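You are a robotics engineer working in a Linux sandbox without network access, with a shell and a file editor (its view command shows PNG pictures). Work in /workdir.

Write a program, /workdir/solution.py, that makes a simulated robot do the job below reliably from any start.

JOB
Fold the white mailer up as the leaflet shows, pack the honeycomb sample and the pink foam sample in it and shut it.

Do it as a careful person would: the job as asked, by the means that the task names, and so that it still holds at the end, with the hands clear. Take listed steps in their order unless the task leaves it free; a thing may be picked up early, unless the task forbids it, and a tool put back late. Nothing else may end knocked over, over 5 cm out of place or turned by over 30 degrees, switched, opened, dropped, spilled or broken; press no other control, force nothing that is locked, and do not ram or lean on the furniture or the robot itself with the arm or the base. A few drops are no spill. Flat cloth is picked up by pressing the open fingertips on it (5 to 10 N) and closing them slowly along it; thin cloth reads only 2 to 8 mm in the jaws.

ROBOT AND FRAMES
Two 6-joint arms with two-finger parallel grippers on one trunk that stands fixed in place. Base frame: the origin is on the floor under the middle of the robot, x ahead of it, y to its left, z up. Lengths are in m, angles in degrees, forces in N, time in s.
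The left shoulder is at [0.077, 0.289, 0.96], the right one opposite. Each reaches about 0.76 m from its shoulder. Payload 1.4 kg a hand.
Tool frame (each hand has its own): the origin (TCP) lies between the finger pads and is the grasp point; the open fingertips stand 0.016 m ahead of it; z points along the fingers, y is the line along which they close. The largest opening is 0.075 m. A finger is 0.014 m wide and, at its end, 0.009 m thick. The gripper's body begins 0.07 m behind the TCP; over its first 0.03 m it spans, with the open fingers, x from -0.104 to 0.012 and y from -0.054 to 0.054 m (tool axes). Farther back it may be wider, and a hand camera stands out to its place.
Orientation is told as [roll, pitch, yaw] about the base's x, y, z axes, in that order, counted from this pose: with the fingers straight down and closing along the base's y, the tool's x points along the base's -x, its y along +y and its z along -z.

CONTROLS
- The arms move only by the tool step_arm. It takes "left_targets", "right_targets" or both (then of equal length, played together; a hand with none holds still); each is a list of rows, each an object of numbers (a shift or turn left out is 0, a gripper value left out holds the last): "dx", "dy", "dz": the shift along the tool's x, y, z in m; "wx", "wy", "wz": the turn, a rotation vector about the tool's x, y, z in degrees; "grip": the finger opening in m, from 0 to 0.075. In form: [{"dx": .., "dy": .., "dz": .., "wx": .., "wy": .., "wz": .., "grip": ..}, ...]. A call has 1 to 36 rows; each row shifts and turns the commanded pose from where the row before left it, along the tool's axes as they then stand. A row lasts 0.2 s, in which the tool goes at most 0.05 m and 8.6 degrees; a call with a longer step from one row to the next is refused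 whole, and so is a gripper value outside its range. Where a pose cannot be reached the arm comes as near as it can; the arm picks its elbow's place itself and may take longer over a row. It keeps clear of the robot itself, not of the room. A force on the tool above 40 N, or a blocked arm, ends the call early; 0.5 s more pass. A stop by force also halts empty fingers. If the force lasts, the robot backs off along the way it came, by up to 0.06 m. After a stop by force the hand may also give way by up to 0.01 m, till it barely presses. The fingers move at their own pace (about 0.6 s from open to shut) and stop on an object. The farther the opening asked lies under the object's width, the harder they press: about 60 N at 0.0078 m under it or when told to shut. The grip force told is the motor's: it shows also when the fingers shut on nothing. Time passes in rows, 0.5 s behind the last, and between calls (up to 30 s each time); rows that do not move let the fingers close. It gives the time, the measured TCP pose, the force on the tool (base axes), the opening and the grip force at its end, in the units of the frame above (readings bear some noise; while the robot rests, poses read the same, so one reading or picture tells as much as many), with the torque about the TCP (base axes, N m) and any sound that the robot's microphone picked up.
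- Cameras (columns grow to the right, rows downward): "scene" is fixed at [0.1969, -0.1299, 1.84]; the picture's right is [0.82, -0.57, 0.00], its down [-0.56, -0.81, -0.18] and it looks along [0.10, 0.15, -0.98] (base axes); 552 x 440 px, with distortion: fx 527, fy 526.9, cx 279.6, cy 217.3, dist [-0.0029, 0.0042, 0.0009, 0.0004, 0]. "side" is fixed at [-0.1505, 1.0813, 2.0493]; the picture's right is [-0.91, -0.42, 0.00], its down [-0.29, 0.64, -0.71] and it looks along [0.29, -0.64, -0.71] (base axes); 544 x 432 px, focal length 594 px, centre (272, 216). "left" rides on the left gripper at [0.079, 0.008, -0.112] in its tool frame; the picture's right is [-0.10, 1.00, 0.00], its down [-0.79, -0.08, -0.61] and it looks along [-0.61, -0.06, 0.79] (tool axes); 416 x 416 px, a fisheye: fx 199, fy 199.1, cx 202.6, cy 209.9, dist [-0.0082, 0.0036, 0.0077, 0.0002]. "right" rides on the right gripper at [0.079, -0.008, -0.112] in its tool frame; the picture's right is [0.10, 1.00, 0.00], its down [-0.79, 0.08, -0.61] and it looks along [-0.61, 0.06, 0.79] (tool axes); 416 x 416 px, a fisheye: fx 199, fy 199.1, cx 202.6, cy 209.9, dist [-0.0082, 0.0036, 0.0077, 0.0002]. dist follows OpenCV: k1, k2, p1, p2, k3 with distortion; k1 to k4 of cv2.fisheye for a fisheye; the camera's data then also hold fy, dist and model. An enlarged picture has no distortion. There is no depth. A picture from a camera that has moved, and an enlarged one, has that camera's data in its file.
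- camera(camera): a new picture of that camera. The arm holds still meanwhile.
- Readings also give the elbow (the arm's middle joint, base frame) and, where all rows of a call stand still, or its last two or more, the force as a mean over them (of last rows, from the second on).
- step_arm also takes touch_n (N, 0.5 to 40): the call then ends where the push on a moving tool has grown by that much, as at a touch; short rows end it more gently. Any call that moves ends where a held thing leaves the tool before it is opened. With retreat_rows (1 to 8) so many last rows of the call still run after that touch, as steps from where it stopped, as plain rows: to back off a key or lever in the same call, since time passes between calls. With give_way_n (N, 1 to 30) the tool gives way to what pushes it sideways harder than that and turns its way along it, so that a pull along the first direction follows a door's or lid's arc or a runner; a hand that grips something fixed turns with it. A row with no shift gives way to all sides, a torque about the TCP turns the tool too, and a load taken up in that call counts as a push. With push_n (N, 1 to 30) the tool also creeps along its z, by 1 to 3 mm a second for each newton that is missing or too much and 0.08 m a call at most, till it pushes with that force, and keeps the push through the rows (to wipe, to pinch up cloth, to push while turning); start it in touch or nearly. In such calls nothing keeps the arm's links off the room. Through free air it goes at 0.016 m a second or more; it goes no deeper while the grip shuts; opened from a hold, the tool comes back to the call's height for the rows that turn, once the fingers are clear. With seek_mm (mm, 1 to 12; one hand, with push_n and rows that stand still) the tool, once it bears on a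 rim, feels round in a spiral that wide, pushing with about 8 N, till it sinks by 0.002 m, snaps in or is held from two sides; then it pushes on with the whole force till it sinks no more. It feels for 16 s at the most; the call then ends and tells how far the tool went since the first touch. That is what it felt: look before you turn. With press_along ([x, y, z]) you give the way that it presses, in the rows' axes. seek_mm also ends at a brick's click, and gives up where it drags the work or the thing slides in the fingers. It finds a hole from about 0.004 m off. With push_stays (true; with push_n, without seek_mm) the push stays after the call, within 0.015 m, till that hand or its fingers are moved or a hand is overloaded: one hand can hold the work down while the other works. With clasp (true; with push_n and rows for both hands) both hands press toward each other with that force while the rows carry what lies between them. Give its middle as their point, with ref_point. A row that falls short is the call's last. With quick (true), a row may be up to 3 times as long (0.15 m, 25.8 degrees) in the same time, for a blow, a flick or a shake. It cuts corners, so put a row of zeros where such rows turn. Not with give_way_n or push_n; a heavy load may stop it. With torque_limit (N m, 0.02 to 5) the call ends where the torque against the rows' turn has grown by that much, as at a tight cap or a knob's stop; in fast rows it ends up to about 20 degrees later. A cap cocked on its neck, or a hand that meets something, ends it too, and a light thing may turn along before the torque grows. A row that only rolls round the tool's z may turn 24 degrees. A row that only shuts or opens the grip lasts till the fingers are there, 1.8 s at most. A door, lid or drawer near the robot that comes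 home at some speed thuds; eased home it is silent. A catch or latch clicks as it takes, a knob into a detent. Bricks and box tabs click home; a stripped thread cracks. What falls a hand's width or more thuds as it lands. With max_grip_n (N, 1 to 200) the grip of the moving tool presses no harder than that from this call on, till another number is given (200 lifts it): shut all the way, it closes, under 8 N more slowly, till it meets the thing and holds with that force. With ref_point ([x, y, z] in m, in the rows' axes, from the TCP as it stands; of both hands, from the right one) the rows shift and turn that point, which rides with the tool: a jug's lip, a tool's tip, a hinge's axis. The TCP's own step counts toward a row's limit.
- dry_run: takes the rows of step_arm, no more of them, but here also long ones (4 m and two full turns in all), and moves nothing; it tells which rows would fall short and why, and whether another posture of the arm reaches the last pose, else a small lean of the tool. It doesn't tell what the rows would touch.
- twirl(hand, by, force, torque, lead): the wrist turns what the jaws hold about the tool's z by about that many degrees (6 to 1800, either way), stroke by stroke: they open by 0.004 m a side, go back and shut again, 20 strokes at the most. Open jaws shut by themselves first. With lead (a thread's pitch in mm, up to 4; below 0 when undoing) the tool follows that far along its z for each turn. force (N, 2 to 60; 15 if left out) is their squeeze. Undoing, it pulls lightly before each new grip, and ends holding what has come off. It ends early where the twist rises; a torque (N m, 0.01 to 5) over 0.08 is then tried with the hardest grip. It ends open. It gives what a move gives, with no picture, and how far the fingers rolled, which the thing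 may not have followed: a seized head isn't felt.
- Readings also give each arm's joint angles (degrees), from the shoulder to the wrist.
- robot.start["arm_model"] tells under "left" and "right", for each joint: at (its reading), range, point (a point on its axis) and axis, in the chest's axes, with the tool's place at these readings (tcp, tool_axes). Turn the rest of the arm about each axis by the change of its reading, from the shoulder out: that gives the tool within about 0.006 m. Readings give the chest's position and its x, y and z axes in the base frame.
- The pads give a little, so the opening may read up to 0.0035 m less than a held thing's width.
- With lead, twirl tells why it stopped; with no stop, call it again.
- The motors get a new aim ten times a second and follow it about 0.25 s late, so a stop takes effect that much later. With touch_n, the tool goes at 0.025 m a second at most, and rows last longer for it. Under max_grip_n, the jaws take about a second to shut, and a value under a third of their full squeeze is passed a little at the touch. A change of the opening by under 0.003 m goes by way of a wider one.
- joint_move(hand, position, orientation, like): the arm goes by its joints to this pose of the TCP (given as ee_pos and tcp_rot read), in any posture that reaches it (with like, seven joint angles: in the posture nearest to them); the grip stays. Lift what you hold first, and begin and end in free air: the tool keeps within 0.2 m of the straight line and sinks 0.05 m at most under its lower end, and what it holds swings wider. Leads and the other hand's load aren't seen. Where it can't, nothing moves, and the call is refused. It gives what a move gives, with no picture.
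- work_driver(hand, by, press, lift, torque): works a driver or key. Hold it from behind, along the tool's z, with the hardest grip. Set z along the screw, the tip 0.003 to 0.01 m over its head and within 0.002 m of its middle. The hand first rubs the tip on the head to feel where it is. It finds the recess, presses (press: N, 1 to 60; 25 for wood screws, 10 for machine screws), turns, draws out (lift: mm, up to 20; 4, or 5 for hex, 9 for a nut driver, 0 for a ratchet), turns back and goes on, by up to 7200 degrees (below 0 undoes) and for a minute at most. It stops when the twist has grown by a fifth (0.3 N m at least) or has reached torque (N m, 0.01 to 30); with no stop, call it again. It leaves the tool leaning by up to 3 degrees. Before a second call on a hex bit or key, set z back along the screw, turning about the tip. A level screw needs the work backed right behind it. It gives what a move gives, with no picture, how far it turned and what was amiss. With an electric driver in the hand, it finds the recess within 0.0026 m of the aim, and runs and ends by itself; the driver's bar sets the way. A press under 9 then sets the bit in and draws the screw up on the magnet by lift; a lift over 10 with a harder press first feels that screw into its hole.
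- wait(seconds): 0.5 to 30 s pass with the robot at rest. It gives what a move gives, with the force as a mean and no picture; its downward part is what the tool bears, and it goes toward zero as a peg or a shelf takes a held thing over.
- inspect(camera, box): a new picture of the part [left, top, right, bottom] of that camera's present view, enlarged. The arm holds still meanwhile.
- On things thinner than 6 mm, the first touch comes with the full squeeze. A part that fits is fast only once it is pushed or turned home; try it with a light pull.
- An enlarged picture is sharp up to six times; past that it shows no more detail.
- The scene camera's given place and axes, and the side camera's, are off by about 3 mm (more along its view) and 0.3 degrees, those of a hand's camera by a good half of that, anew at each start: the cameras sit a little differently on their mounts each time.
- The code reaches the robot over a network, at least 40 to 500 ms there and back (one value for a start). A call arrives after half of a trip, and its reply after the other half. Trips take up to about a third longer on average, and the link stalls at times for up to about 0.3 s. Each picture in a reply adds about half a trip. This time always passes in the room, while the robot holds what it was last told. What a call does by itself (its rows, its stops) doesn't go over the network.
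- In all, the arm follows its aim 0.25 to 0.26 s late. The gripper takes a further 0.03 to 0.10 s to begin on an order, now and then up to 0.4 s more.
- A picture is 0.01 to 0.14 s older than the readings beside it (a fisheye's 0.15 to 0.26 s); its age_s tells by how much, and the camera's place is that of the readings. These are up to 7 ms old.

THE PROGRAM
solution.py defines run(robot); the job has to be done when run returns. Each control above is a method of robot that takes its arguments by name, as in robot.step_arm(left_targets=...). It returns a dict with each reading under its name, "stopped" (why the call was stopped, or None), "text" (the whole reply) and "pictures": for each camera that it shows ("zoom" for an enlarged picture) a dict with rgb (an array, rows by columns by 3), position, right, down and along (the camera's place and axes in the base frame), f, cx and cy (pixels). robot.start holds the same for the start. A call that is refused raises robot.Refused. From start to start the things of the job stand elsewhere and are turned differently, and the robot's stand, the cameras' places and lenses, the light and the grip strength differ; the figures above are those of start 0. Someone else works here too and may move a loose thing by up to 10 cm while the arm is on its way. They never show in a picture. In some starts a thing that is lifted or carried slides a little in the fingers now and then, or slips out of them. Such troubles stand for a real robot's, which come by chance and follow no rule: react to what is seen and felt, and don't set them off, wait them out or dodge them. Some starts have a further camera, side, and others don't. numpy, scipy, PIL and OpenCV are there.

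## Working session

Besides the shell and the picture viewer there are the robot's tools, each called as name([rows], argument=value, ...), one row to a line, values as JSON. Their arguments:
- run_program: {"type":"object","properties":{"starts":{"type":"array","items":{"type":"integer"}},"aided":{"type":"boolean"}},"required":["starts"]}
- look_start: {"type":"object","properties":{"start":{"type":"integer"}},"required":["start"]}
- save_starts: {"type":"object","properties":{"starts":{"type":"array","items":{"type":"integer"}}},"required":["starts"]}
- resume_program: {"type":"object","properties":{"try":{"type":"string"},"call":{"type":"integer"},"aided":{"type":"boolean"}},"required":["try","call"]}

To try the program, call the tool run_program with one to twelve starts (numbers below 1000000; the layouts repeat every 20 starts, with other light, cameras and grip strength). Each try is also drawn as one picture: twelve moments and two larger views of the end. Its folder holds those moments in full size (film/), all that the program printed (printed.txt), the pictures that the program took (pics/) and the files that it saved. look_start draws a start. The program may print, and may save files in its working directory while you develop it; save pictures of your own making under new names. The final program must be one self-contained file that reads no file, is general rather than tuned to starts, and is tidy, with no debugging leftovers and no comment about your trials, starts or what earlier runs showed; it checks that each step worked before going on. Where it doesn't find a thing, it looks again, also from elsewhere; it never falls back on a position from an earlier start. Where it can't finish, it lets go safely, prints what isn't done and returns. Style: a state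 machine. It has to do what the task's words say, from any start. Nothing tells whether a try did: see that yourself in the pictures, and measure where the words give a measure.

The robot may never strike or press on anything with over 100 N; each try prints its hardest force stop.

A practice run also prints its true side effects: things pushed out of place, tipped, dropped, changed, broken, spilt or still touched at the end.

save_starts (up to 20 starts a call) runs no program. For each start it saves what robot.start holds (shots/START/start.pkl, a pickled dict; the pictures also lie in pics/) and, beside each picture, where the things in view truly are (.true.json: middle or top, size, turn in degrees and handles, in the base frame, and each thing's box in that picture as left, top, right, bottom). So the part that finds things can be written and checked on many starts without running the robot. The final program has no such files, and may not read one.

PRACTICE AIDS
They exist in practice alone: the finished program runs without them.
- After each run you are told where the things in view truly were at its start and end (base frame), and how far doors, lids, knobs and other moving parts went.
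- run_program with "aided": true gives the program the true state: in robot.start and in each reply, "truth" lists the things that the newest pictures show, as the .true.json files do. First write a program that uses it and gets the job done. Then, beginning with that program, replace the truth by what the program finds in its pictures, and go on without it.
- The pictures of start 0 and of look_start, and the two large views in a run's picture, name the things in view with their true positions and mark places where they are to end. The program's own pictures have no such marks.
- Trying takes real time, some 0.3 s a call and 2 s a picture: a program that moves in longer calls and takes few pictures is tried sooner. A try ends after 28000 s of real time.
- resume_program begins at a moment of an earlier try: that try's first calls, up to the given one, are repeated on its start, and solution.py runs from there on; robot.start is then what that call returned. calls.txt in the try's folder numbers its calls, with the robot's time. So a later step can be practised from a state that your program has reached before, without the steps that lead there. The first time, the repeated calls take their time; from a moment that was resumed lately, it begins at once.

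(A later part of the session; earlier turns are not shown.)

```bash
cd /workdir; ls; cat lib4.py
```

```text
cal.pkl
dd
dry.py
e.py
e_ears.py
e_front.py
e_front2.py
e_lift.py
e_pry.py
e_stage1.py
e_walls.py
geo.py
k1.py
k2.py
k3.py
k4.py
kin0.py
lg
lib0.py
lib1.py
lib2.py
lib3.py
lib4.py
mk.py
model.py
off.py
opt.py
pics
rect.py
runs
sheet.py
shots
solution.py
start0
t1.py
t10.py
t11.py
t12.py
t13.py
t14.py
t2.py
t3.py
t4.py
t5.py
t6.py
t7.py
t8.py
t9.py
tab.py
top.py
v
vis0.py
import numpy as np, pickle, cv2
from scipy.spatial.transform import Rotation as Rot
from scipy.optimize import least_squares
np.set_printoptions(precision=4,suppress=True,linewidth=200)
LIVE=True
R0=np.diag([-1.,1,-1]); HANDS=('left','right')
def rpy2R(a): return Rot.from_euler('xyz',a,degrees=True).as_matrix()@R0
def R2rpy(R): return Rot.from_matrix(R@R0).as_euler('xyz',degrees=True)
def rv(v): return cv2.Rodrigues(np.radians(np.array(v,float)))[0]
def rexp(v): return cv2.Rodrigues(np.array(v,float))[0]
def rlog(R): return Rot.from_matrix(R).as_rotvec()
def unit(v): v=np.array(v,float); return v/np.linalg.norm(v)
TXT=open('log.txt','w')
def say(*a): print(*a,file=TXT,flush=True)
JI=[0,1,3,4,5,6]
def axrot(a,t):
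    K=np.array([[0,-a[2],a[1]],[a[2],0,-a[0]],[-a[1],a[0],0]]); return np.eye(3)+np.sin(t)*K+(1-np.cos(t))*K@K
class Kin:
    def __init__(s,start,h):
        m=start['arm_model'][h]; C=np.array(start['chest axes']).T; o=np.array(start['chest position'])
        s.q0=np.radians(m['at'])[JI]; s.lim=np.radians(m['range'])[JI]
        s.pt=np.array(m['point'])[JI]@C.T+o; a=np.array(m['axis'])[JI]@C.T; s.ax=a/np.linalg.norm(a,axis=1)[:,None]
        s.p0=C@m['tcp']+o; u,_,vt=np.linalg.svd(C@np.array(m['tool_axes']).T); s.R0=u@vt
    def fk(s,q,full=False):
        R=np.eye(3); t=np.zeros(3); pts=np.zeros((6,3)); axs=np.zeros((6,3))
        for j in range(6):
            pts[j]=R@s.pt[j]+t; axs[j]=R@s.ax[j]; R=R@axrot(s.ax[j],q[j]-s.q0[j]); t=pts[j]-R@s.pt[j]
        p=R@s.p0+t; R=R@s.R0
        if full: return p,R,np.vstack([np.cross(axs,p-pts).T,axs.T]),pts
        return p,R
    def ik(s,p,R,q,n=30):
        q=np.array(q,float)
        for i in range(n):
            pq,Rq,J,_=s.fk(q,True); e=np.r_[p-pq,Rot.from_matrix(R@Rq.T).as_rotvec()*.2]; J[3:]*=.2
            if np.linalg.norm(e)<2e-5: break
            d=J.T@np.linalg.solve(J@J.T+1e-5*np.eye(6),e); q=np.clip(q+d*min(1,.4/np.abs(d).max()),s.lim[:,0],s.lim[:,1])
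        return q,np.linalg.norm(e)
HALF=[(0,-99.7),(6,-101.3),(9.5,-105),(11,-110.7),(96.2,-110.7),(96.2,-108.8),(118,-107),(143,-92.7),(143,-59),(139,-54.8),(138,-53.9),(158.7,-53.2),(158.7,-49),(222,-46),(222,-10),(224.7,-8),(224.7,8),(222,10),(222,46),(158.7,49),(158.7,53.2),(138,53.9),(139,55),(143,59),(143,93),(118,107.5),(96,109),(96,115),(104,118),(113,124),(122,133),(130,145),(137.3,156.5),(137.3,187.3),(88,204.5),(88,211.5),(82.8,211.5),(82.8,243),(81.5,251),(76.5,258),(69,263),(61,264.5),(0,264.5)]
OUT=np.array(HALF+[(-u,v) for u,v in HALF[-2:0:-1]])/1000
def samples(poly,step,minlen=0.008):
    P=[];N=[]
    for a,b in zip(poly,np.roll(poly,-1,0)):
        L=np.linalg.norm(b-a)
        if L<minlen: continue
        n=max(1,int(L/step)); t=(b-a)/L
        for i in range(n): P.append(a+(b-a)*(i+.5)/n); N.append([t[1],-t[0]])
    return np.array(P),np.array(N)
def project(c,P,pos=None,Rc=None):
    if pos is None: pos=np.array(c['position']); Rc=camR(c)
    q=(P-pos)@Rc
    if c.get('model')=='fisheye':
        r=np.hypot(q[...,0],q[...,1])+1e-12; t=np.arctan2(r,q[...,2]); k=c['dist']; t2=t*t
        s=t*(1+t2*(k[0]+t2*(k[1]+t2*(k[2]+t2*k[3]))))/r; x=q[...,0]*s; y=q[...,1]*s
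    else:
        z=np.maximum(q[...,2],1e-6); x=q[...,0]/z; y=q[...,1]/z
        if c.get('dist') is not None:
            k=c['dist']; r2=x*x+y*y; s=1+r2*(k[0]+r2*(k[1]+r2*k[4]))
            x,y=x*s+2*k[2]*x*y+k[3]*(r2+2*x*x),y*s+k[2]*(r2+2*y*y)+2*k[3]*x*y
    return np.stack([x*c['f']+c['cx'],y*c.get('fy',c['f'])+c['cy']],-1)
def camR(c):
    u,_,vt=np.linalg.svd(np.array([c['right'],c['down'],c['along']]).T); return u@vt
def classes(rgb):
    im=rgb.astype(np.float32)+1; R,G,B=im[...,0],im[...,1],im[...,2]
    gr=np.log(G/R); lum=np.log(G)
    m=(gr>0.13)&(G>40)&(G>B*0.95)
    g0=np.median(gr[m]); l0=np.median(lum[m])
    w=(lum>l0+0.35)&(np.abs(np.log(B/G))<0.3)&(gr>-0.2); gw=np.median(gr[w]); lw=np.median(lum[w])
    t=np.clip((gr-gw)/(g0-gw),0,1)
    table=np.clip(t*3-1,0,1)*np.clip((lum-l0+1.0)*3,0,1)
    card=np.clip(2-t*3,0,1)*np.clip((lum-l0)*5,0,1)
    return card,table,R
def samp(im,xy): return cv2.remap(im,xy[...,0].astype(np.float32),xy[...,1].astype(np.float32),cv2.INTER_LINEAR,borderValue=0)
def fit_cam(c,P,N,pos,Rc,ranges=(25,18,12,8,5,3,3,2.5)):
    card,table,R=classes(c['rgb']); pos0=pos.copy()
    for rg in ranges:
        out=((pos-P)*N).sum(1)>0; Q=P.copy(); Q[out,2]-=0.0028
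        x=project(c,Q,pos,Rc); T=np.cross([0,0,1.],N); t=project(c,Q+T*1e-3,pos,Rc)-x; n=np.stack([t[:,1],-t[:,0]],1); n/=np.linalg.norm(n,axis=1)[:,None]
        n*=np.sign(((project(c,Q+N*1e-3,pos,Rc)-x)*n).sum(1))[:,None]
        Q[out,2]+=0.0014; x=project(c,Q,pos,Rc)
        s=np.arange(-rg,rg+.01,.5); X=x[:,None]+s[None,:,None]*n[:,None]; nn=n[:,None]
        gr=samp(R,X-nn*.75)-samp(R,X+nn*.75)
        sc=samp(card,X-nn*2.5)*samp(table,X+nn*2.5)*gr
        k=np.clip((sc*np.exp(-.5*(s/rg)**2)).argmax(1),1,len(s)-2); i=np.arange(len(x)); ok=sc[i,k]>8
        a,b,d=gr[i,k-1],gr[i,k],gr[i,k+1]; off=s[k]+.5*np.clip((a-d)/(2*(a-2*b+d)-1e-6),-1,1)
        J=np.zeros((len(x),6))
        for j in range(6):
            e=np.zeros(6); e[j]=1e-4
            J[:,j]=((project(c,Q,pos+e[:3],Rot.from_rotvec(e[3:]).as_matrix()@Rc)-x)*n).sum(1)/1e-4
        d=np.zeros(6); sg=max(rg/5,.5)
        for it in range(6):
            r=off-J@d; w=ok/(1+(r/sg)**2)**(1 if it<3 else 2)
            H=J.T@(J*w[:,None])/sg**2+np.diag([1/.01**2]*3+[1/.1**2]*3)
            d=np.linalg.solve(H,J.T@(w*off)/sg**2)
        pos=pos+d[:3]; Rc=Rot.from_rotvec(d[3:]).as_matrix()@Rc
    good=ok&(np.abs(r)<1)
    return pos,Rc,int(good.sum()),float(np.sqrt(np.mean(r[good]**2))),np.sqrt(np.diag(np.linalg.inv(H))),(x+n*off[:,None])[good]
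def blank_pts(cx,cy,yaw):
    P,N=samples(OUT,0.005); Rb=rv([0,0,yaw])
    return np.c_[P,np.zeros(len(P))]@Rb.T+[cx,cy,0.7428],np.c_[N,np.zeros(len(N))]@Rb.T
PLAY=np.radians([.33,1.05,.7,.7,.75,.5]); KP=np.array([80,80,80,10,10,10.]); TIP=np.array([0,0,.016])
class Arm:
    def __init__(s,start,h):
        s.h=h; s.K=Kin(start,h); s.off=np.zeros(6); s.mount=np.zeros(6); s.side=np.zeros(6); s.push=np.zeros(6); s.trim=np.zeros(6)
        c=start['pictures'][h]; p,R=np.array(start[h+'_ee_pos']),rpy2R(start[h+'_tcp_rot']); s.cp=R.T@(c['position']-p); s.cR=R.T@camR(c)
        s.read(start); s.cmd=(p,R); s.qd=s.q.copy(); s.ext=s.q.copy()
    def read(s,r):
        h=s.h; s.q=s.K.ik(np.array(r[h+'_ee_pos']),rpy2R(r[h+'_tcp_rot']),np.radians(r[h+'_joint angles'])[JI])[0]; s.F=np.array(r[h+'_wrist_force']); s.g=r[h+'_grip_width']
    def tip(s,q=None):
        p,R=s.K.fk((s.q if q is None else q)+s.off); return p+R@TIP,R
    def cam(s,q=None,off=None,mount=None):
        m=s.mount if mount is None else mount; p,R=s.K.fk((s.q if q is None else q)+(s.off if off is None else off)); return p+R@(s.cp+m[:3]),R@rexp(m[3:])@s.cR
    def solve(s,p,R,q=None):
        q,e=s.K.ik(p-R@TIP,R,(s.qd if q is None else q)+s.off); return q-s.off,e
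    def force(s):
        p,R,J,_=s.K.fk(s.q,True); A=(J[:3]+np.cross(J[3:].T,R@TIP).T).T; w=1/(PLAY*KP)
        return np.linalg.lstsq(A*w[:,None],(s.q-s.qc+PLAY*s.side)*KP*w,rcond=None)[0]
    def command(s,q,push):
        for j in range(6):
            d=q[j]-s.ext[j]
            if d*s.side[j]>0: s.ext[j]=q[j]
            elif abs(d)>.001: s.side[j]=np.sign(d); s.ext[j]=q[j]
        s.qd=q; s.push=push
        p,R,J,_=s.K.fk(q,True)
        s.qc=np.clip(q+PLAY*s.side+s.trim+J.T@np.r_[push[:3],np.cross(R@TIP,push[:3])+push[3:]]/KP,s.K.lim[:,0]+.01,s.K.lim[:,1]-.01)
        return s.K.fk(s.qc)
def W(p,R,g=None,f=(0,0,0)): return (np.array(p,float),R,g,np.r_[f,0,0,0][:6].astype(float))
class Bot:
    def __init__(s,robot):
        s.r=robot; s.last=robot.start
        if STATE:
            s.A={h:Arm.__new__(Arm) for h in HANDS}
            for a in s.A.values(): a.K=Kin.__new__(Kin)
            s.load(); s.take(robot.start); s.n-=1
            for a in s.A.values(): a.push=np.zeros(6)
            if 'stops so far' in robot.start['text']: say('REPLAY HAD STOPS')
            for h in HANDS: s.sync(h)
            return
        s.A={h:Arm(robot.start,h) for h in HANDS}; s.obs=[]; s.T={}; s.take(robot.start); s.n=0
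        s.fixed={k:{a:(b if a!='rgb' else b[:,:,:0]) for a,b in c.items()} for k,c in robot.start['pictures'].items() if k in('scene','side')}
    def take(s,r):
        s.last=r; s.n=getattr(s,'n',0)+1
        if 'left_ee_pos' in r:
            for a in s.A.values(): a.read(r)
        for t in r.get('truth',[]): s.T[t['name'].replace('white mailer ','')]=t
        return r
    def sync(s,h,p=None,R=None):
        a=s.A[h]
        if p is None: q=a.q
        else: q=a.solve(np.array(p),R,a.q)[0]
        p,R=a.K.fk(q); s.take(s.r.joint_move(hand=h,position=list(map(float,p)),orientation=list(map(float,R2rpy(R)))))
        a.cmd=(p,R); a.qd=q.copy(); a.ext=q.copy(); a.side[:]=0; a.push=np.zeros(6); a.qc=q.copy()
    def send(s,poses,hold=0,**kw):
        n=len(next(iter(poses.values()))); i=0; stops=0
        while i<n:
            rows={h:[] for h in poses}; src=[]
            while i<n:
                k=1
                for h in poses:
                    (p,R),g=poses[h][i]; p0,R0_=s.A[h].cmd; k=max(k,int(np.ceil(max(np.linalg.norm(p-p0)/.048,np.linalg.norm(rlog(R0_.T@R))/.146))))
                if src and len(src)+k+(hold if i==n-1 else 0)>36: break
                for h in poses:
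                    (p,R),g=poses[h][i]; p0,Ra=s.A[h].cmd; w=rlog(Ra.T@R)/k
                    for j in range(k):
                        d=(Ra@rexp(w*j)).T@(p-p0)/k; row=dict(zip(('dx','dy','dz','wx','wy','wz'),map(float,np.r_[d,np.degrees(w)])))
                        if g is not None: row['grip']=float(g)
                        rows[h].append(row)
                    s.A[h].cmd=(p,R)
                src+=[i]*k; i+=1
            if i==n:
                for h in rows: rows[h]+=[{}]*hold
            r=s.take(s.r.step_arm(**{h+'_targets':x for h,x in rows.items()},**kw))
            t=[l for l in r['text'].split('\n') if not l.startswith(('left_','right_','chest','time','left joints','right joints','stops so far'))]
            if t: say('   !',s.n,t)
            if 'out of reach' in r['text']: raise RuntimeError('reach')
            if r['stopped']:
                s.st('STOP',*HANDS); stops+=1
                if stops>(3 if 'held' in r['stopped'] else 0): raise RuntimeError('stopped')
                for h in rows: s.A[h].cmd=(np.array(r[h+'_ee_pos']),rpy2R(r[h+'_tcp_rot']))
                i=src[min(int(r['stopped'].split()[3]),len(src))-1]
    def go(s,left=None,right=None,v=.02,w=5,hold=2,**kw):
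        ways={h:x for h,x in(('left',left),('right',right)) if x}; poses={h:[] for h in ways}
        for i in range(max(map(len,ways.values()))):
            seg={}; n=1
            for h,x in ways.items():
                a=s.A[h]; p0,Ra=a.tip(a.qd); p,R,g,f=x[min(i,len(x)-1)]; dr=rlog(Ra.T@R); seg[h]=(p0,Ra,a.push,p,dr,g,f)
                n=max(n,int(np.ceil(max(np.linalg.norm(p-p0)/v,np.degrees(np.linalg.norm(dr))/w,np.linalg.norm((f-a.push)[:3])/3)-.01)))
            for h,(p0,Ra,f0,p,dr,g,f) in seg.items():
                a=s.A[h]
                for k in range(1,n+1):
                    q,e=a.solve(p0+(p-p0)*k/n,Ra@rexp(dr*k/n))
                    if e>.001 and k==n: say('   ! ik short',h,round(e*1000,1),np.degrees(q).round())
                    poses[h].append((a.command(q,f0+(f-f0)*k/n),g))
        s.send(poses,hold,**kw)
    def settle(s,*hands,n=2,tol=.0015):
        for it in range(n):
            poses={}
            for h in hands:
                a=s.A[h]; e=a.qd-a.q
                if np.linalg.norm(a.tip()[0]-a.tip(a.qd)[0])<tol: continue
                for j in range(6):
                    if abs(e[j])<.002: continue
                    if np.sign(e[j])==a.side[j]: a.trim[j]+=e[j]
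                    else: a.side[j]=np.sign(e[j]); a.trim[j]=0
                poses[h]=[(a.command(a.qd,a.push),None)]
            if not poses: break
            s.send(poses,2)
        for h in hands: s.A[h].trim[:]=0
    def pic(s,h):
        c=s.take(s.r.camera(camera=h))['pictures'][h]; a=s.A[h]; R=camR(c)@a.cR.T
        c['q']=a.K.ik(np.array(c['position'])-R@a.cp,R,a.q)[0]; return c
    def zoom(s,cam,P,half):
        c=s.fixed[cam]; x,y=project(c,np.array(P)); a=half/np.linalg.norm(np.array(P)-c['position'])*c['f']; H,W=c['rgb'].shape[:2]
        return s.take(s.r.inspect(camera=cam,box=[int(max(0,x-a)),int(max(0,y-a*.8)),int(min(W,x+a)),int(min(H,y+a*.8))]))['pictures']['zoom']
    def setbox(s,x,y,yaw): s.box=np.array([x,y,yaw]); s.c=np.array([x,y,.74]); s.Rb=rv([0,0,yaw])
    def truth(s):
        T={short(t['name'].replace('white mailer ','')):t for t in s.last.get('truth',[])}; m=s.T['white mailer']; x0=np.r_[m['centre'][:2],m['yaw']]
        A=s.tang(); O=[((0,0),m['centre'][:2])]
        for k,p in(('front',(0,-51.5)),('back',(0,51.5)),('outerL',(-98.4,0)),('outerR',(98.4,0)),('topL',(-157.2,0)),('topR',(157.2,0)),('innerL',(-164,0)),('innerR',(164,0)),('lid',(0,110.4)),('tuck',(0,209.9))):
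            if k in T: O.append((on(k,A,*p)[:2]/1000,T[k]['pivot'][:2]))
        return least_squares(lambda x:np.r_[np.concatenate([rv([0,0,x[2]])[:2,:2]@p+x[:2]-q for p,q in O]),(x[2]-x0[2])*.001],x0).x
    def tang(s): return {short(k):t['now'] for k,t in s.T.items() if 'now' in t}
    def truebox(s):
        x=s.truth()
        if hasattr(s,'gauge'): a,b=s.gauge; x=np.r_[b[:2]+rv([0,0,b[2]-a[2]])[:2,:2]@(x-a)[:2],x[2]+b[2]-a[2]]
        s.setbox(*x)
    def st(s,tag,*hands):
        old=s.box; s.truebox(); new=s.box; s.setbox(*old)
        say(s.n,tag,*[f'{h[0]}{s.loc(s.A[h].tip()[0])} r{np.degrees(s.Rb.T@rlog(s.A[h].tip()[1]@s.A[h].tip(s.A[h].qd)[1].T)).round().astype(int)} F{(s.Rb.T@s.A[h].force()).round(1)} Fr{np.linalg.norm(s.A[h].F):.0f} g{s.A[h].g*1000:.1f}' for h in hands],' '.join(f'{k}={a:.0f}' for k,a in s.tang().items() if abs(a)>1.5),'| box',s.loc(np.r_[new[:2],.74])[:2],round(new[2]-old[2],1),s.T['white mailer']['tilt'] or '')
    def P(s,u,v,z): return s.c+s.Rb@[u/1000,v/1000,z/1000]
    def O(s,spin=0,lean=(0,0)):
        """lean: (toward +u, toward +v) of the pointing direction, deg; spin about vertical first"""
        return s.Rb@rv([lean[1],-lean[0],0])@rv([0,0,90+spin])@R0
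    def B(s,u,v,z,spin=0,lean=(0,0),g=None,f=(0,0,0)): return W(s.P(u,v,z),s.O(spin,lean),g,s.Rb@np.array(f,float))
    def X(s,p,R,g=None,f=(0,0,0),m=(0,0,0)): return W(s.P(*p),s.Rb@R,None if g is None else g/1000,np.r_[s.Rb@np.array(f,float),s.Rb@np.array(m,float)])
    def wait(s,t):
        while t>0: s.take(s.r.wait(seconds=min(t,30))); t-=30
    def loc(s,p): return (s.Rb.T@(p-s.c)*1000).round(1)
    def look(s,h):
        c=s.pic(h); P,N=blank_pts(*s.box); pos,Rc,n,rms,sd,X=fit_cam(c,P,N,*s.A[h].cam(c['q']))
        if n>100: s.obs.append((h,c['q'],s.Rb.T@(pos-s.c),s.Rb.T@Rc))
        say('look',h,n,round(rms,2),((pos-s.A[h].cam(c['q'])[0])*1000).round(1))
    def relook(s,h):
        s.look(h); h,q,p,R=s.obs[-1]; pm,Rm=s.A[h].cam(q); Rb=Rm@R.T; c=pm-Rb@p; s.setbox(c[0],c[1],np.degrees(np.arctan2(Rb[1,0],Rb[0,0]))); say('box now',s.box,c[2])
    def calibrate(s):
        pr=np.array(([.03]*6+[.0015]*3+[.003]*3)*2+[.01,.01,1.]); b0=s.box.copy()
        def f(x):
            Rb=rv([0,0,b0[2]+x[26]]); c=np.r_[b0[:2]+x[24:26],.74]; r=[x/pr]
            for h,q,p,R in s.obs:
                y=x[:12] if h=='left' else x[12:24]; pm,Rm=s.A[h].cam(q,y[:6],y[6:]); r+=[(c+Rb@p-pm)/.0006,rlog(Rb@R@Rm.T)/.003]
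            return np.concatenate(r)
        x=least_squares(f,np.zeros(27),loss='soft_l1',f_scale=2).x; s.setbox(*(b0+x[24:]))
        for h,y in zip(HANDS,(x[:12],x[12:24])): s.A[h].off=y[:6]; s.A[h].mount=y[6:]; say('cal',h,np.degrees(y[:6]).round(2),(y[6:9]*1e3).round(1))
        say('box',s.box,x[24:],'rms',f(x)[27:].std().round(2))
    def show(s,h,tag=''):
        a=s.A[h]; p,R=a.tip(); say(s.n,tag,h[0],'tip',s.loc(p),'err',(s.Rb.T@(p-a.tip(a.qd)[0])*1000).round(1),'F',(s.Rb.T@a.F).round(1),'Fe',(s.Rb.T@a.force()).round(1),'g',round(a.g*1000,1))
    def angles(s,*names):
        T={t['name'].replace('white mailer ',''):t for t in s.last.get('truth',[])}; m=T.get('white mailer')
        say('    box',m and '%s %s %s'%(s.loc(np.array(m['centre'])),m['yaw'],m['tilt']),{short(k):t['now'] for k,t in T.items() if 'now' in t and abs(t['now'])>.5})
    def load(s):
        d=pickle.loads(STATE); A=d.pop('A'); s.__dict__.update(d)
        for h in HANDS:
            k=A[h].pop('K'); s.A[h].__dict__.update(A[h]); s.A[h].K.__dict__.update(k)
    def save(s,name): say('CKPT',name,s.n); pickle.dump({k:v for k,v in s.__dict__.items() if k not in('r','last')}|{'A':{h:a.__dict__|{'K':a.K.__dict__} for h,a in s.A.items()}},open(name+'.ck','wb'))
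def startup(b):
    b.truebox()
    for h in HANDS: b.sync(h)
    park={'left':W([.3,.42,.95],R0,0),'right':W([.28,-.27,.95],R0,0)}
    b.go(left=[park['left']],right=[park['right']],v=.04,w=8)
    for h,sg in(('left',-1),('right',1)):
        for u,v,z,sp,lean in[(80,60,130,0,(-15,10)),(150,0,70,40,(-35,0)),(40,100,70,-50,(0,10)),(0,20,60,0,(0,30)),(60,90,60,70,(-20,10))]:
            b.go(**{h:[b.B(sg*u,v,z,sg*sp,(sg*lean[0],lean[1]))]},v=.04,w=8,hold=5); b.look(h)
        b.go(**{h:[park[h]]},v=.04,w=8)
    t=b.truth(); b.calibrate(); b.gauge=(t,b.box.copy()); return park
def short(k):
    w=k.split(); sd={'left':'L','right':'R'}.get(w[0],'')
    if sd: w=w[1:]
    return (w[0][0]+'ear' if w[-1]=='ear' else w[-1] if w[-1] in('top','wing') else w[0])+sd
def mirror(poly,su=1,sv=1): return [(su*u,sv*v) for u,v in poly]
def rect(u0,u1,v0,v1): return [(u0,v0),(u1,v0),(u1,v1),(u0,v1)]
EAR=[(95,54.8),(139,54.8),(143,59),(143,93),(118,107.3),(95,109)]
WING=[(87.2,114),(96,115),(104,118),(113,124),(122,133),(130,145),(137.3,156.5),(137.3,187.3),(87.2,204.5)]
TUCK=[(82.8,209.9),(82.8,243),(81.5,251),(76.5,258),(69,263),(61,264.5)]
PANELS={'base':(None,(0,0),(1,0),rect(-98.4,98.4,-51.5,51.5)),
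 'front':('base',(0,-51.5),(-1,0),rect(-95,95,-110.7,-51.5)),
 'back':('base',(0,51.5),(1,0),rect(-95,95,51.5,110.4)),
 'lid':('back',(0,110.4),(1,0),rect(-87.2,87.2,110.4,209.9)),
 'tuck':('lid',(0,209.9),(1,0),TUCK+mirror(TUCK,-1)[::-1])}
for _s,_k in((-1,'L'),(1,'R')):
    PANELS.update({'fear'+_k:('front',(_s*95,0),(0,-_s),mirror(EAR,_s,-1)),'bear'+_k:('back',(_s*95,0),(0,-_s),mirror(EAR,_s)),
     'outer'+_k:('base',(_s*98.4,0),(0,-_s),mirror(rect(98.4,157.2,-53.2,53.2),_s)),'top'+_k:('outer'+_k,(_s*157.2,0),(0,-_s),mirror(rect(157.2,164,-49,49),_s)),
     'inner'+_k:('top'+_k,(_s*164,0),(0,-_s),mirror([(164,-49),(222,-46),(222,46),(164,49)],_s)),'wing'+_k:('lid',(_s*87.2,0),(0,-_s),mirror(WING,_s))})
def frame(name,ang):
    """flat coords (mm, z from card mid-plane) -> box coords (mm, z from table)"""
    par,pv,ax,_=PANELS[name]
    if par is None: return np.eye(3),np.array([0,0,1.4])
    R,t=frame(par,ang); r=axrot((ax[0],ax[1],0),np.radians(ang.get(name,0))); p=np.array([pv[0],pv[1],0.])
    return R@r,t+R@(p-r@p)
def on(name,ang,u,v,z=0):
    R,t=frame(name,ang); return R@[u,v,z]+t
def aim(z,x):
    z=unit(z); y=unit(np.cross(z,x)); return np.c_[np.cross(y,z),y,z]
def sind(a): return np.sin(np.radians(a))
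def cosd(a): return np.cos(np.radians(a))

def drag(b,goal):
    for it in range(3):
        b.truebox(); d=goal-b.box; say('drag',b.box)
        if np.linalg.norm(d[:2])<.01 and abs(d[2])<2.5: return
        x0=b.box.copy(); H=lambda s,z,f=(0,0,0):b.B(s*128,0,z,0,(-s*25,0),0,f)
        b.go(left=[H(-1,70),H(-1,15)],right=[H(1,70),H(1,15)],v=.04,w=8)
        b.go(left=[H(-1,6),H(-1,4,(0,0,-9))],right=[H(1,6),H(1,4,(0,0,-9))],v=.008); ways={'left':[],'right':[]}
        n=int(max(np.linalg.norm(d[:2])/.008,abs(d[2])/3))+1
        for k in range(n+1):
            for h,s in(('left',-1),('right',1)):
                b.setbox(*(x0+d*(k+1)/n)); p1=H(s,4)[0]; b.setbox(*(x0+d*k/n)); p,R,g,f=H(s,4); ways[h].append(W(p,R,g,unit(p1-p)*4.5+[0,0,-9]))
        b.go(**ways); b.st('dragged','left','right'); P={h:b.A[h].tip() for h in HANDS}
        b.go(**{h:[W(P[h][0],ways[h][-1][1],0,(0,0,-7)),W(P[h][0]+[0,0,.004],ways[h][-1][1]),W(P[h][0]+[0,0,.05],ways[h][-1][1])] for h in HANDS})
    b.truebox()

def O(spin=0,lu=0,lv=0): return rv([lv,-lu,0])@rv([0,0,90+spin])@R0
UP=np.array([0,0,1.])
I=np.interp
def press(b,h,w,f=(0,0,-14),high=.05):
    p,R,g,_=w; b.go(**{h:[(p+[0,0,high],R,g,_),(p+[0,0,.006],R,g,_)]},v=.03,w=8); b.go(**{h:[W(p,R,g,(0,0,-3)),W(p,R,g,b.Rb@np.array(f,float))]},v=.008); b.st('hold',h)
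def unpress(b,h,w,*more):
    p,R,g,_=w; b.go(**{h:[W(p,R,g,(0,0,-3)),W(p+[0,0,.002],R,g),W(p+[0,0,.03],R,g),*more]},v=.03,w=8)
def steps(b,h,fn,T,ang,every=1,**kw):
    for i in range(0,len(T),every):
        b.ang=[ang(t) for t in T[i:i+every]]; b.go(**{h:[fn(t) for t in T[i:i+every]]},**kw); b.st(T[i:i+every][-1],h)
    b.ang=b.ang[-1]
def TA(b,k,default): return b.tang()[k] if LIVE else default
def eye(b,h):
    """true tip minus model tip (world)"""
    if not LIVE: return np.zeros(3)
    a=b.A[h]; c=b.pic(h); P,N=blank_pts(*b.box); p0,R0_=a.cam(c['q']); pos,Rc,n,rms,sd,X=fit_cam(c,P,N,p0,R0_); t=a.tip(c['q'])[0]; e=pos+Rc@R0_.T@(t-p0)
    say('    eye',n,b.loc(e),(sd[:3]*1e3).round(1)); return e-t
def engage(b,h,p,R,d,n=6.,high=.05,see=True):
    a=b.A[h]; q=p-d*.005; b.go(**{h:[W(q+UP*high,R,0),W(q+UP*.016,R)]},v=.03,w=8); b.go(**{h:[W(q+UP*.012,R)]},v=.003,hold=3)
    if see: e=eye(b,h); p=p-e; q=q-e
    b.go(**{h:[W(q+UP*.005,R)]},v=.003); b.settle(h,tol=.001); b.st('hover',h)
    b.go(**{h:[W(q-UP*.001,R),W(q-UP*.001,R,None,-4*UP)]},v=.004); b.st('down',h)
    if not LIVE: return p
    for i in range(5):
        c,Rc=a.tip(); b.go(**{h:[W(c+d*.002,R,None,n*d-3.5*UP)]},v=.002); e=a.tip()[0]; b.st('slide',h)
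        if (e-c)@d<.001:
            if (p-e)@d<.001: break
            n+=1.5
    return e

SIDE={'left':-1,'right':1}; OTHER={'left':'right','right':'left'}
def home(b,h,g=0): s=SIDE[h]; return b.B(s*230,-10,130,0,(-s*25,5),g)
def wallgrip(b,h,up=0,g=0,f=0,dv=0):
    u,R=(55,O(90,-30,0)) if h=='right' else (-50,O(-90,15,0))
    return b.X(np.array([u,-51.5+dv,32])-R[:,2]*up,R,g,(0,0,-f))
def grab(b,h,f=8,goal=None):
    G=lambda *a,**k:b.go(**{h:[wallgrip(b,h,*x) for x in a]},**k)
    G((70,45,0,-6),v=.03,w=8); G((0,45,0,-5),v=.012); G((0,12,0,-3),(0,0,0),v=.002,hold=3)
    if goal is not None:
        b.setbox(*goal); G((0,0,1),v=.01,w=3); b.settle(h)
    G((0,0,f)); b.st('grabbed',h); b.truebox()
def letgo(b,h):
    G=lambda *a,**k:b.go(**{h:[wallgrip(b,h,*x) for x in a]},**k)
    G((0,0,0),(0,40,0,-2),hold=2); G((70,40,0,-6)); b.go(**{h:[home(b,h)]},v=.03,w=8)
```

```bash
cd /workdir; cat e.py; echo ------; cat e_stage1.py; echo ------; cat e_ears.py; echo -----; cat dd; echo ----; cat lg
```

```text
def nudge(b,h,S):
    s=SIDE[h]; R=O(-s*60,-s*30,10); P=lambda t,u=120:on('wing'+h[0].upper(),{'back':t},s*u,165,-9); b.ang=S
    b.go(**{h:[b.X(P(55,200),R,0),b.X(P(58),R)]},v=.03,w=8); b.ang=[S|{'back':t} for t in(70,80,90,96)]; b.go(**{h:[b.X(P(t),R) for t in(70,80,90,96)]},v=.01); b.st('nudge',h)
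    S['back']=81; b.ang=S; b.go(**{h:[b.X(P(72),R)]},v=.004); b.go(**{h:[b.X(P(70,200),R)]}); b.st('nudged',h)
def liftflap(b,h,S,v=-22):
    s=SIDE[h]; k=h[0].upper(); b.ang=S
    A=lambda th:S|{'outer'+k:th,'top'+k:I(th,[0,14],[0,6]),'inner'+k:I(th,[0,14],[0,6])}
    edge=lambda th:on('inner'+k,A(th),s*222,v,-.5); R=lambda th:b.Rb@O(0,0,I(th,[10,70],[0,22])); d=lambda th:b.Rb@unit([s*98.4,v,0]-edge(th))
    c=engage(b,h,b.P(*edge(0)+[s*7,0,-1]),R(0),d(0),n=4,see=False); off=c-b.P(*edge(0))
    def at(th,n=4): return W(b.P(*edge(th))+off,R(th),0,d(th)*n+b.Rb@frame('inner'+k,A(th))[0][:,2]*I(th,[0,14],[0,1.3])*n/4)
    steps(b,h,at,[0,3,6,9,12,15,20,25,30,35,40,45,50,55,60,65,70,75,80,85],A,10,v=.02)
    T=(75,65,55,45,35); b.ang=[A(max(t,40)) for t in T]; b.go(**{h:[at(t,I(t,[45,80],[0,3])) for t in T]}); b.ang=S|{'outer'+k:40}
    b.go(**{h:[W(at(35)[0]+b.Rb@[s*.02,0,.005],R(70))]}); b.st('rest',h)
def roll(b,h,S,v=-12):
    s=SIDE[h]; k=h[0].upper(); M=np.array([-s,1,1.])
    Rt=lambda tau:rv([0,s*tau,0])@O(0,0,28)
    def at(be,g=None,F=1):
        tau=I(be,[0,60,110,150],[40,35,15,0]); n=np.array([-cosd(be),0,sind(be)]); r=I(be,[0,100,140,180],[20,20,27,42]); t=min(90,be*.8)
        c=np.array([-98.4+6.8*sind(t),v,60.2+6.8*cosd(t)])+r*np.array([sind(be),0,cosd(be)])+n*I(be,[0,50],[6,1.4])
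        if g is None: g=I(be,[0,140,150,160,170,180],[32,32,27,22,16,10])
        f=-n*I(be,[0,20,100,150],[2,5,5,0])+[0,0,-I(be,[0,20,60,100,150],[0,2,1,1,5])]
        return b.X((c-g/2*np.array([cosd(tau),0,sind(tau)]))*M,Rt(tau),g,f*M*F)
    b.ang=[S|{'outer'+k:t} for t in(40,40,60,75,88)]; b.go(**{h:[b.X((s*225,v,75),Rt(25),0),b.X((s*200,v,68),Rt(25)),b.X((s*165,v,85),Rt(35)),b.X((s*130,v,98),Rt(45)),b.X((s*114,v,98),Rt(45))]}); b.st('up',h)
    A=lambda be:S|{'outer'+k:90,'top'+k:min(90,be*.8),'inner'+k:be-min(90,be*.8)}
    steps(b,h,at,list(range(0,181,10)),A,2,v=.005); b.zoom('side',b.P(s*90,0,30),.12)
    p,R,g,f=at(180); b.go(**{h:[W(p,R,0,f)]},hold=5); b.st('squeezed',h)
    b.go(**{h:[W(p,R,0)]}); b.go(**{h:[W(p,R,.04)]},hold=3); b.st('open',h); b.go(**{h:[W(p-R[:,2]*.08,R,.07)]}); b.st('out',h); b.zoom('side',b.P(s*90,0,30),.12)
def earhold(b,h,S):
    s=SIDE[h]; R=O(0,0,33); X=lambda z,g=None,f=0,back=0:b.X(np.array([s*96.5,10,z])-R[:,2]*back,R,g,(0,0,-f)); b.ang=S
    b.go(**{h:[b.X((s*160,-40,110),R,36),X(60,36,0,25)]},v=.03,w=8); b.go(**{h:[X(30,36)]},v=.01); b.st('around',h)
    b.go(**{h:[X(30,0)]},hold=6,max_grip_n=7); b.st('nipped',h); b.go(**{h:[X(20,None,6)]},v=.003); b.st('drag',h); b.go(**{h:[X(10,None,11)]},v=.003); b.st('drag',h)
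    b.go(**{h:[X(10,0,11)]},hold=3,max_grip_n=200); b.st('clamped',h); S['front']=S['back']=91
def winggrip(b,h,th,g,back=0,f=0):
    s=SIDE[h]; R=rv([th-90,0,0])@O(s*90,-s*45,0); return b.X(on('lid',{'back':th},s*108,158)-R[:,2]*back,R,g,(0,0,-f))
def winghold(b,h,S,th,to=89):
    G=lambda *a,**k:b.go(**{h:[winggrip(b,h,*x) for x in a]},**k); b.ang=S
    G((th,50,70),v=.03,w=8); G((th,50,0),v=.012); G((th,10),(th,0),hold=3); b.st('nipped',h); S['back']=to; G((to,0,0,2),v=.005); G((to,0,0,8)); b.st('held',h)
def run(robot):
    b=Bot(robot); S={'front':83,'back':80,'fearL':90,'fearR':85,'bearL':81,'bearR':83,'outerL':42}; b.ang=S; b.truebox()
    letgo(b,'right'); b.truebox(); b.st('free'); winghold(b,'right',S,79); b.truebox(); roll(b,'left',S)
------
def back1(b):
    B=b.B; hold=B(30,5,6,70,(-30,28),0); b.ang={}; press(b,'right',hold,(-2,3,-14))
    A=lambda th:{'back':th,'lid':I(th,[0,16,100],[0,11,10]),'wingL':I(th,[0,12],[0,3])}
    edge=lambda th:on('wingL',A(th),-107,197.6,-.5)
    R=lambda th:b.O(0,(0,I(th,[0,30,70],[0,5,0])))
    d=lambda th:b.Rb@unit([-30,51,0]-edge(th))
    c=engage(b,'left',b.P(*edge(0)+[-1,7,-1]),R(0),d(0)); off=c-b.P(*edge(0))
    def at(th,n=6): return W(b.P(*edge(th))+off,R(th),0,d(th)*n+b.Rb@frame('lid',A(th))[0][:,2]*I(th,[0,14,100],[0,2.3,2.])*n/6)
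    steps(b,'left',at,[0,3,6,9,12,15,18,22,26,30,35,40,45,50,55,60,65,70,75,80,85,90],A,11,v=.02); b.zoom('side',b.P(0,0,30),.25)
    b.ang=[A(t) for t in(80,70,60,50,45)]; b.go(left=[at(t,I(t,[45,80],[0,5])) for t in(80,70,60,50,45)]); b.ang={'back':45}
    b.go(left=[W(at(45)[0]+b.Rb@[0,.012,.015],R(45)),B(-125,80,180)]); b.st('rest','left')
    unpress(b,'right',hold,B(150,-20,110,45,(-30,10)),B(260,-20,200,0,(-20,0))); b.st('free')
def seesaw(b,th):
    B=b.B; T=[th+20,th,th-10,th-20,th-30,5]; b.ang={}
    b.go(left=[B(*on('bearL',{'back':t},-125,92,5)) for t in T],v=.01); b.st('tipped','left'); b.go(left=[B(-125,92,170),B(-100,0,210)]); b.st('free'); b.zoom('side',b.P(0,0,30),.25)
def frontpinch(b,al,u=40,R=O(-90,20),psi0=-25,rho=34,top=140,rest=84):
    h='left'; e=np.array([0,-1.,0]); ax=np.cross(e,UP)
    def at(al,th,psi,g,back=0,side=0,P=0,M=0):
        o=np.array([u,51.5,1.4])+rv(ax*al)@e*103; T=rv(ax*psi); c=o+rv(ax*th)@e*rho+T@(UP*back+e*side); f=-P*UP
        return b.X(c,T@R,g,f,np.cross((o-c)/1000,f)+M*ax)
    b.ang={}; b.go(left=[at(al,al,psi0,60,75,5)],v=.03,w=8); b.go(left=[at(al,al,psi0,60,0,5)],v=.01); b.st('around',h); t=90+psi0
    b.go(left=[at(al-2,(al+t)/2,psi0,20,0,2),at(al-6,t,psi0,0,P=2)],v=.004,hold=3); b.st('pinched',h)
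    for k in(.25,.5,.75,1):
        th=t+(90-t)*k; b.go(left=[at((al-6)*(1-k),th,th-90,0,P=3,M=.25)],v=.01 if k<.7 else .003); b.st(k,h)
    S={'back':al}; steps(b,h,lambda t:at(0,t,t-90,0,P=4,M=.25),list(range(95,top+1,5)),lambda t:S|{'front':t},3); b.zoom('side',b.P(0,0,30),.25); b.wait(30); b.st('held',h)
    T=list(range(top,rest,-5)); b.ang=[S|{'front':t} for t in T]; b.go(left=[at(0,t,t-90,0,P=2) for t in T]); b.ang=S|{'front':rest}
    b.go(left=[at(0,rest,rest-90,30)],hold=2); b.go(left=[at(0,rest,rest-90,30,60)]); b.st('rest',h); b.truebox()
def run(robot):
    b=Bot(robot); th=TA(b,'back',42) if 0 else 40; frontpinch(b,th); b.go(left=[b.B(-100,-20,200,-45,(10,0))]); b.save('front')
def back2(b,th0):
    B=b.B; S={'front':82}; b.ang={}; hold=B(146,5,6,0,(-35,0),0); press(b,'right',hold,high=.06); th0=TA(b,'back',th0)
    A=lambda th:S|{'back':th,'lid':I(th,[th0,95,140],[0,12,12]),'tuck':I(th,[th0,95],[0,4])}
    def at(th,gap=0):
        p=on('tuck',A(th),45,I(th,[70,105],[264.5,245]),-1.4)+[0,I(th,[30,70,100,140],[3,7,7,3])+gap,I(th,[70,90,110,140],[-16,-6,0,1])]
        n=frame('tuck',A(th))[0][:,2]; return B(*p,0,(0,I(th,[50,90],[20,0])),0,n*I(th,[th0,95],[0,1.6]))
    w=at(th0,15); b.ang=S|{'back':th0}; b.go(left=[B(-20,170,230,0,(0,10),0),(w[0]+[0,0,.045],)+w[1:],w],v=.03,w=8)
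    steps(b,'left',at,[th0]+list(range(int(th0)+5,136,5))+[138],A,5)
    b.zoom('side',b.P(0,0,30),.25); b.wait(30); b.st('held','left')
    T=range(130,69,-10); b.ang=[A(t) if t>82 else S|{'back':82} for t in T]; b.go(left=[at(t,(130-t)/3)[:3]+(np.zeros(6),) for t in T]); b.ang=S|{'back':82}
    b.go(left=[B(20,135,215,0,(0,20)),B(-190,125,190,0,(10,15)),B(-220,-10,150,0,(20,0))],v=.04); unpress(b,'right',hold,B(190,-20,130,0,(-30,0))); b.st('rest'); b.truebox()
def run(robot):
    b=Bot(robot); back2(b,35); b.zoom('side',b.P(0,0,30),.25); b.save('walls')
------
def ear(b,h,name,S,spin=60,lu=30,lv=20,hold=25):
    s=SIDE[h]; sv=1 if name[0]=='b' else -1; R=O(-s*spin,-s*lu,lv); wall='back' if sv>0 else 'front'
    A=lambda t:S|{name:t,wall:I(t,[0,15,60,100,140],[S[wall],92,90,84,80]) if sv>0 else 90}
    def at(t,gap=0,F=1):
        n=frame(name,A(t))[0][:,2]; p=on(name,A(t),s*(95+34),sv*(51.5+14))-n*(9+gap); p[2]=14
        return b.X(p,R if sv>0 else O(-s*spin,-s*lu,I(t,[0,60,130],[lv,lv,3])),0,n*[1,1,0]*F*I(t,[0,12],[0,1.8]))
    w=at(0,10); b.ang=S; b.go(**{h:[b.X((s*190,sv*72,50),R,0),b.X((s*160,sv*72,16),R),w]},v=.03,w=8)
    steps(b,h,at,list(range(0,141,10)),A,5,v=.01); b.wait(hold); b.st('held',h)
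    T=range(130,69,-10); b.ang=[A(max(t,82)) for t in T]; b.go(**{h:[at(t,(140-t)/10,0) for t in T]}); S[name]=82; b.ang=S
    b.go(**{h:[b.X((s*150,sv*25,30),R)]}); b.st('rest',h)
def ears(b,h,S,goal=None):
    s=SIDE[h]; k=h[0].upper(); o=OTHER[h]; S['front']=90; b.ang=S; grab(b,o,8,goal)
    ear(b,h,'bear'+k,S); ear(b,h,'fear'+k,S); b.zoom('side',b.P(0,0,30),.25)
    b.go(**{h:[home(b,h)]},v=.03,w=8); letgo(b,o); b.st('free'); b.truebox()
def run(robot):
    b=Bot(robot); S={'front':82,'back':81}; ears(b,'left',S,(.38,.19,-85)); ears(b,'right',S); b.save('ears')
-----
#!/bin/bash
python dry.py $1 $2 | sed -E 's/ [lr]\.shank\/[a-zA-Z]+=[-0-9]+@[0-9]+//g' | grep -v '^[0-9]* {[^}]*} *$' | cut -c1-200 | head -${3:-25}; python mk.py $1 $2
----
#!/bin/bash
cat $(ls -d runs/* | tail -1)/log.txt | sed -E "s/ r\[[- 0-9]*\] F/ F/g; s/ +/ /g; s/\[ /[/g; s/ (${1:-xx})[LR]?=[-0-9]+//g; s/the commanded pose is now the measured one//" | cut -c1-220
```

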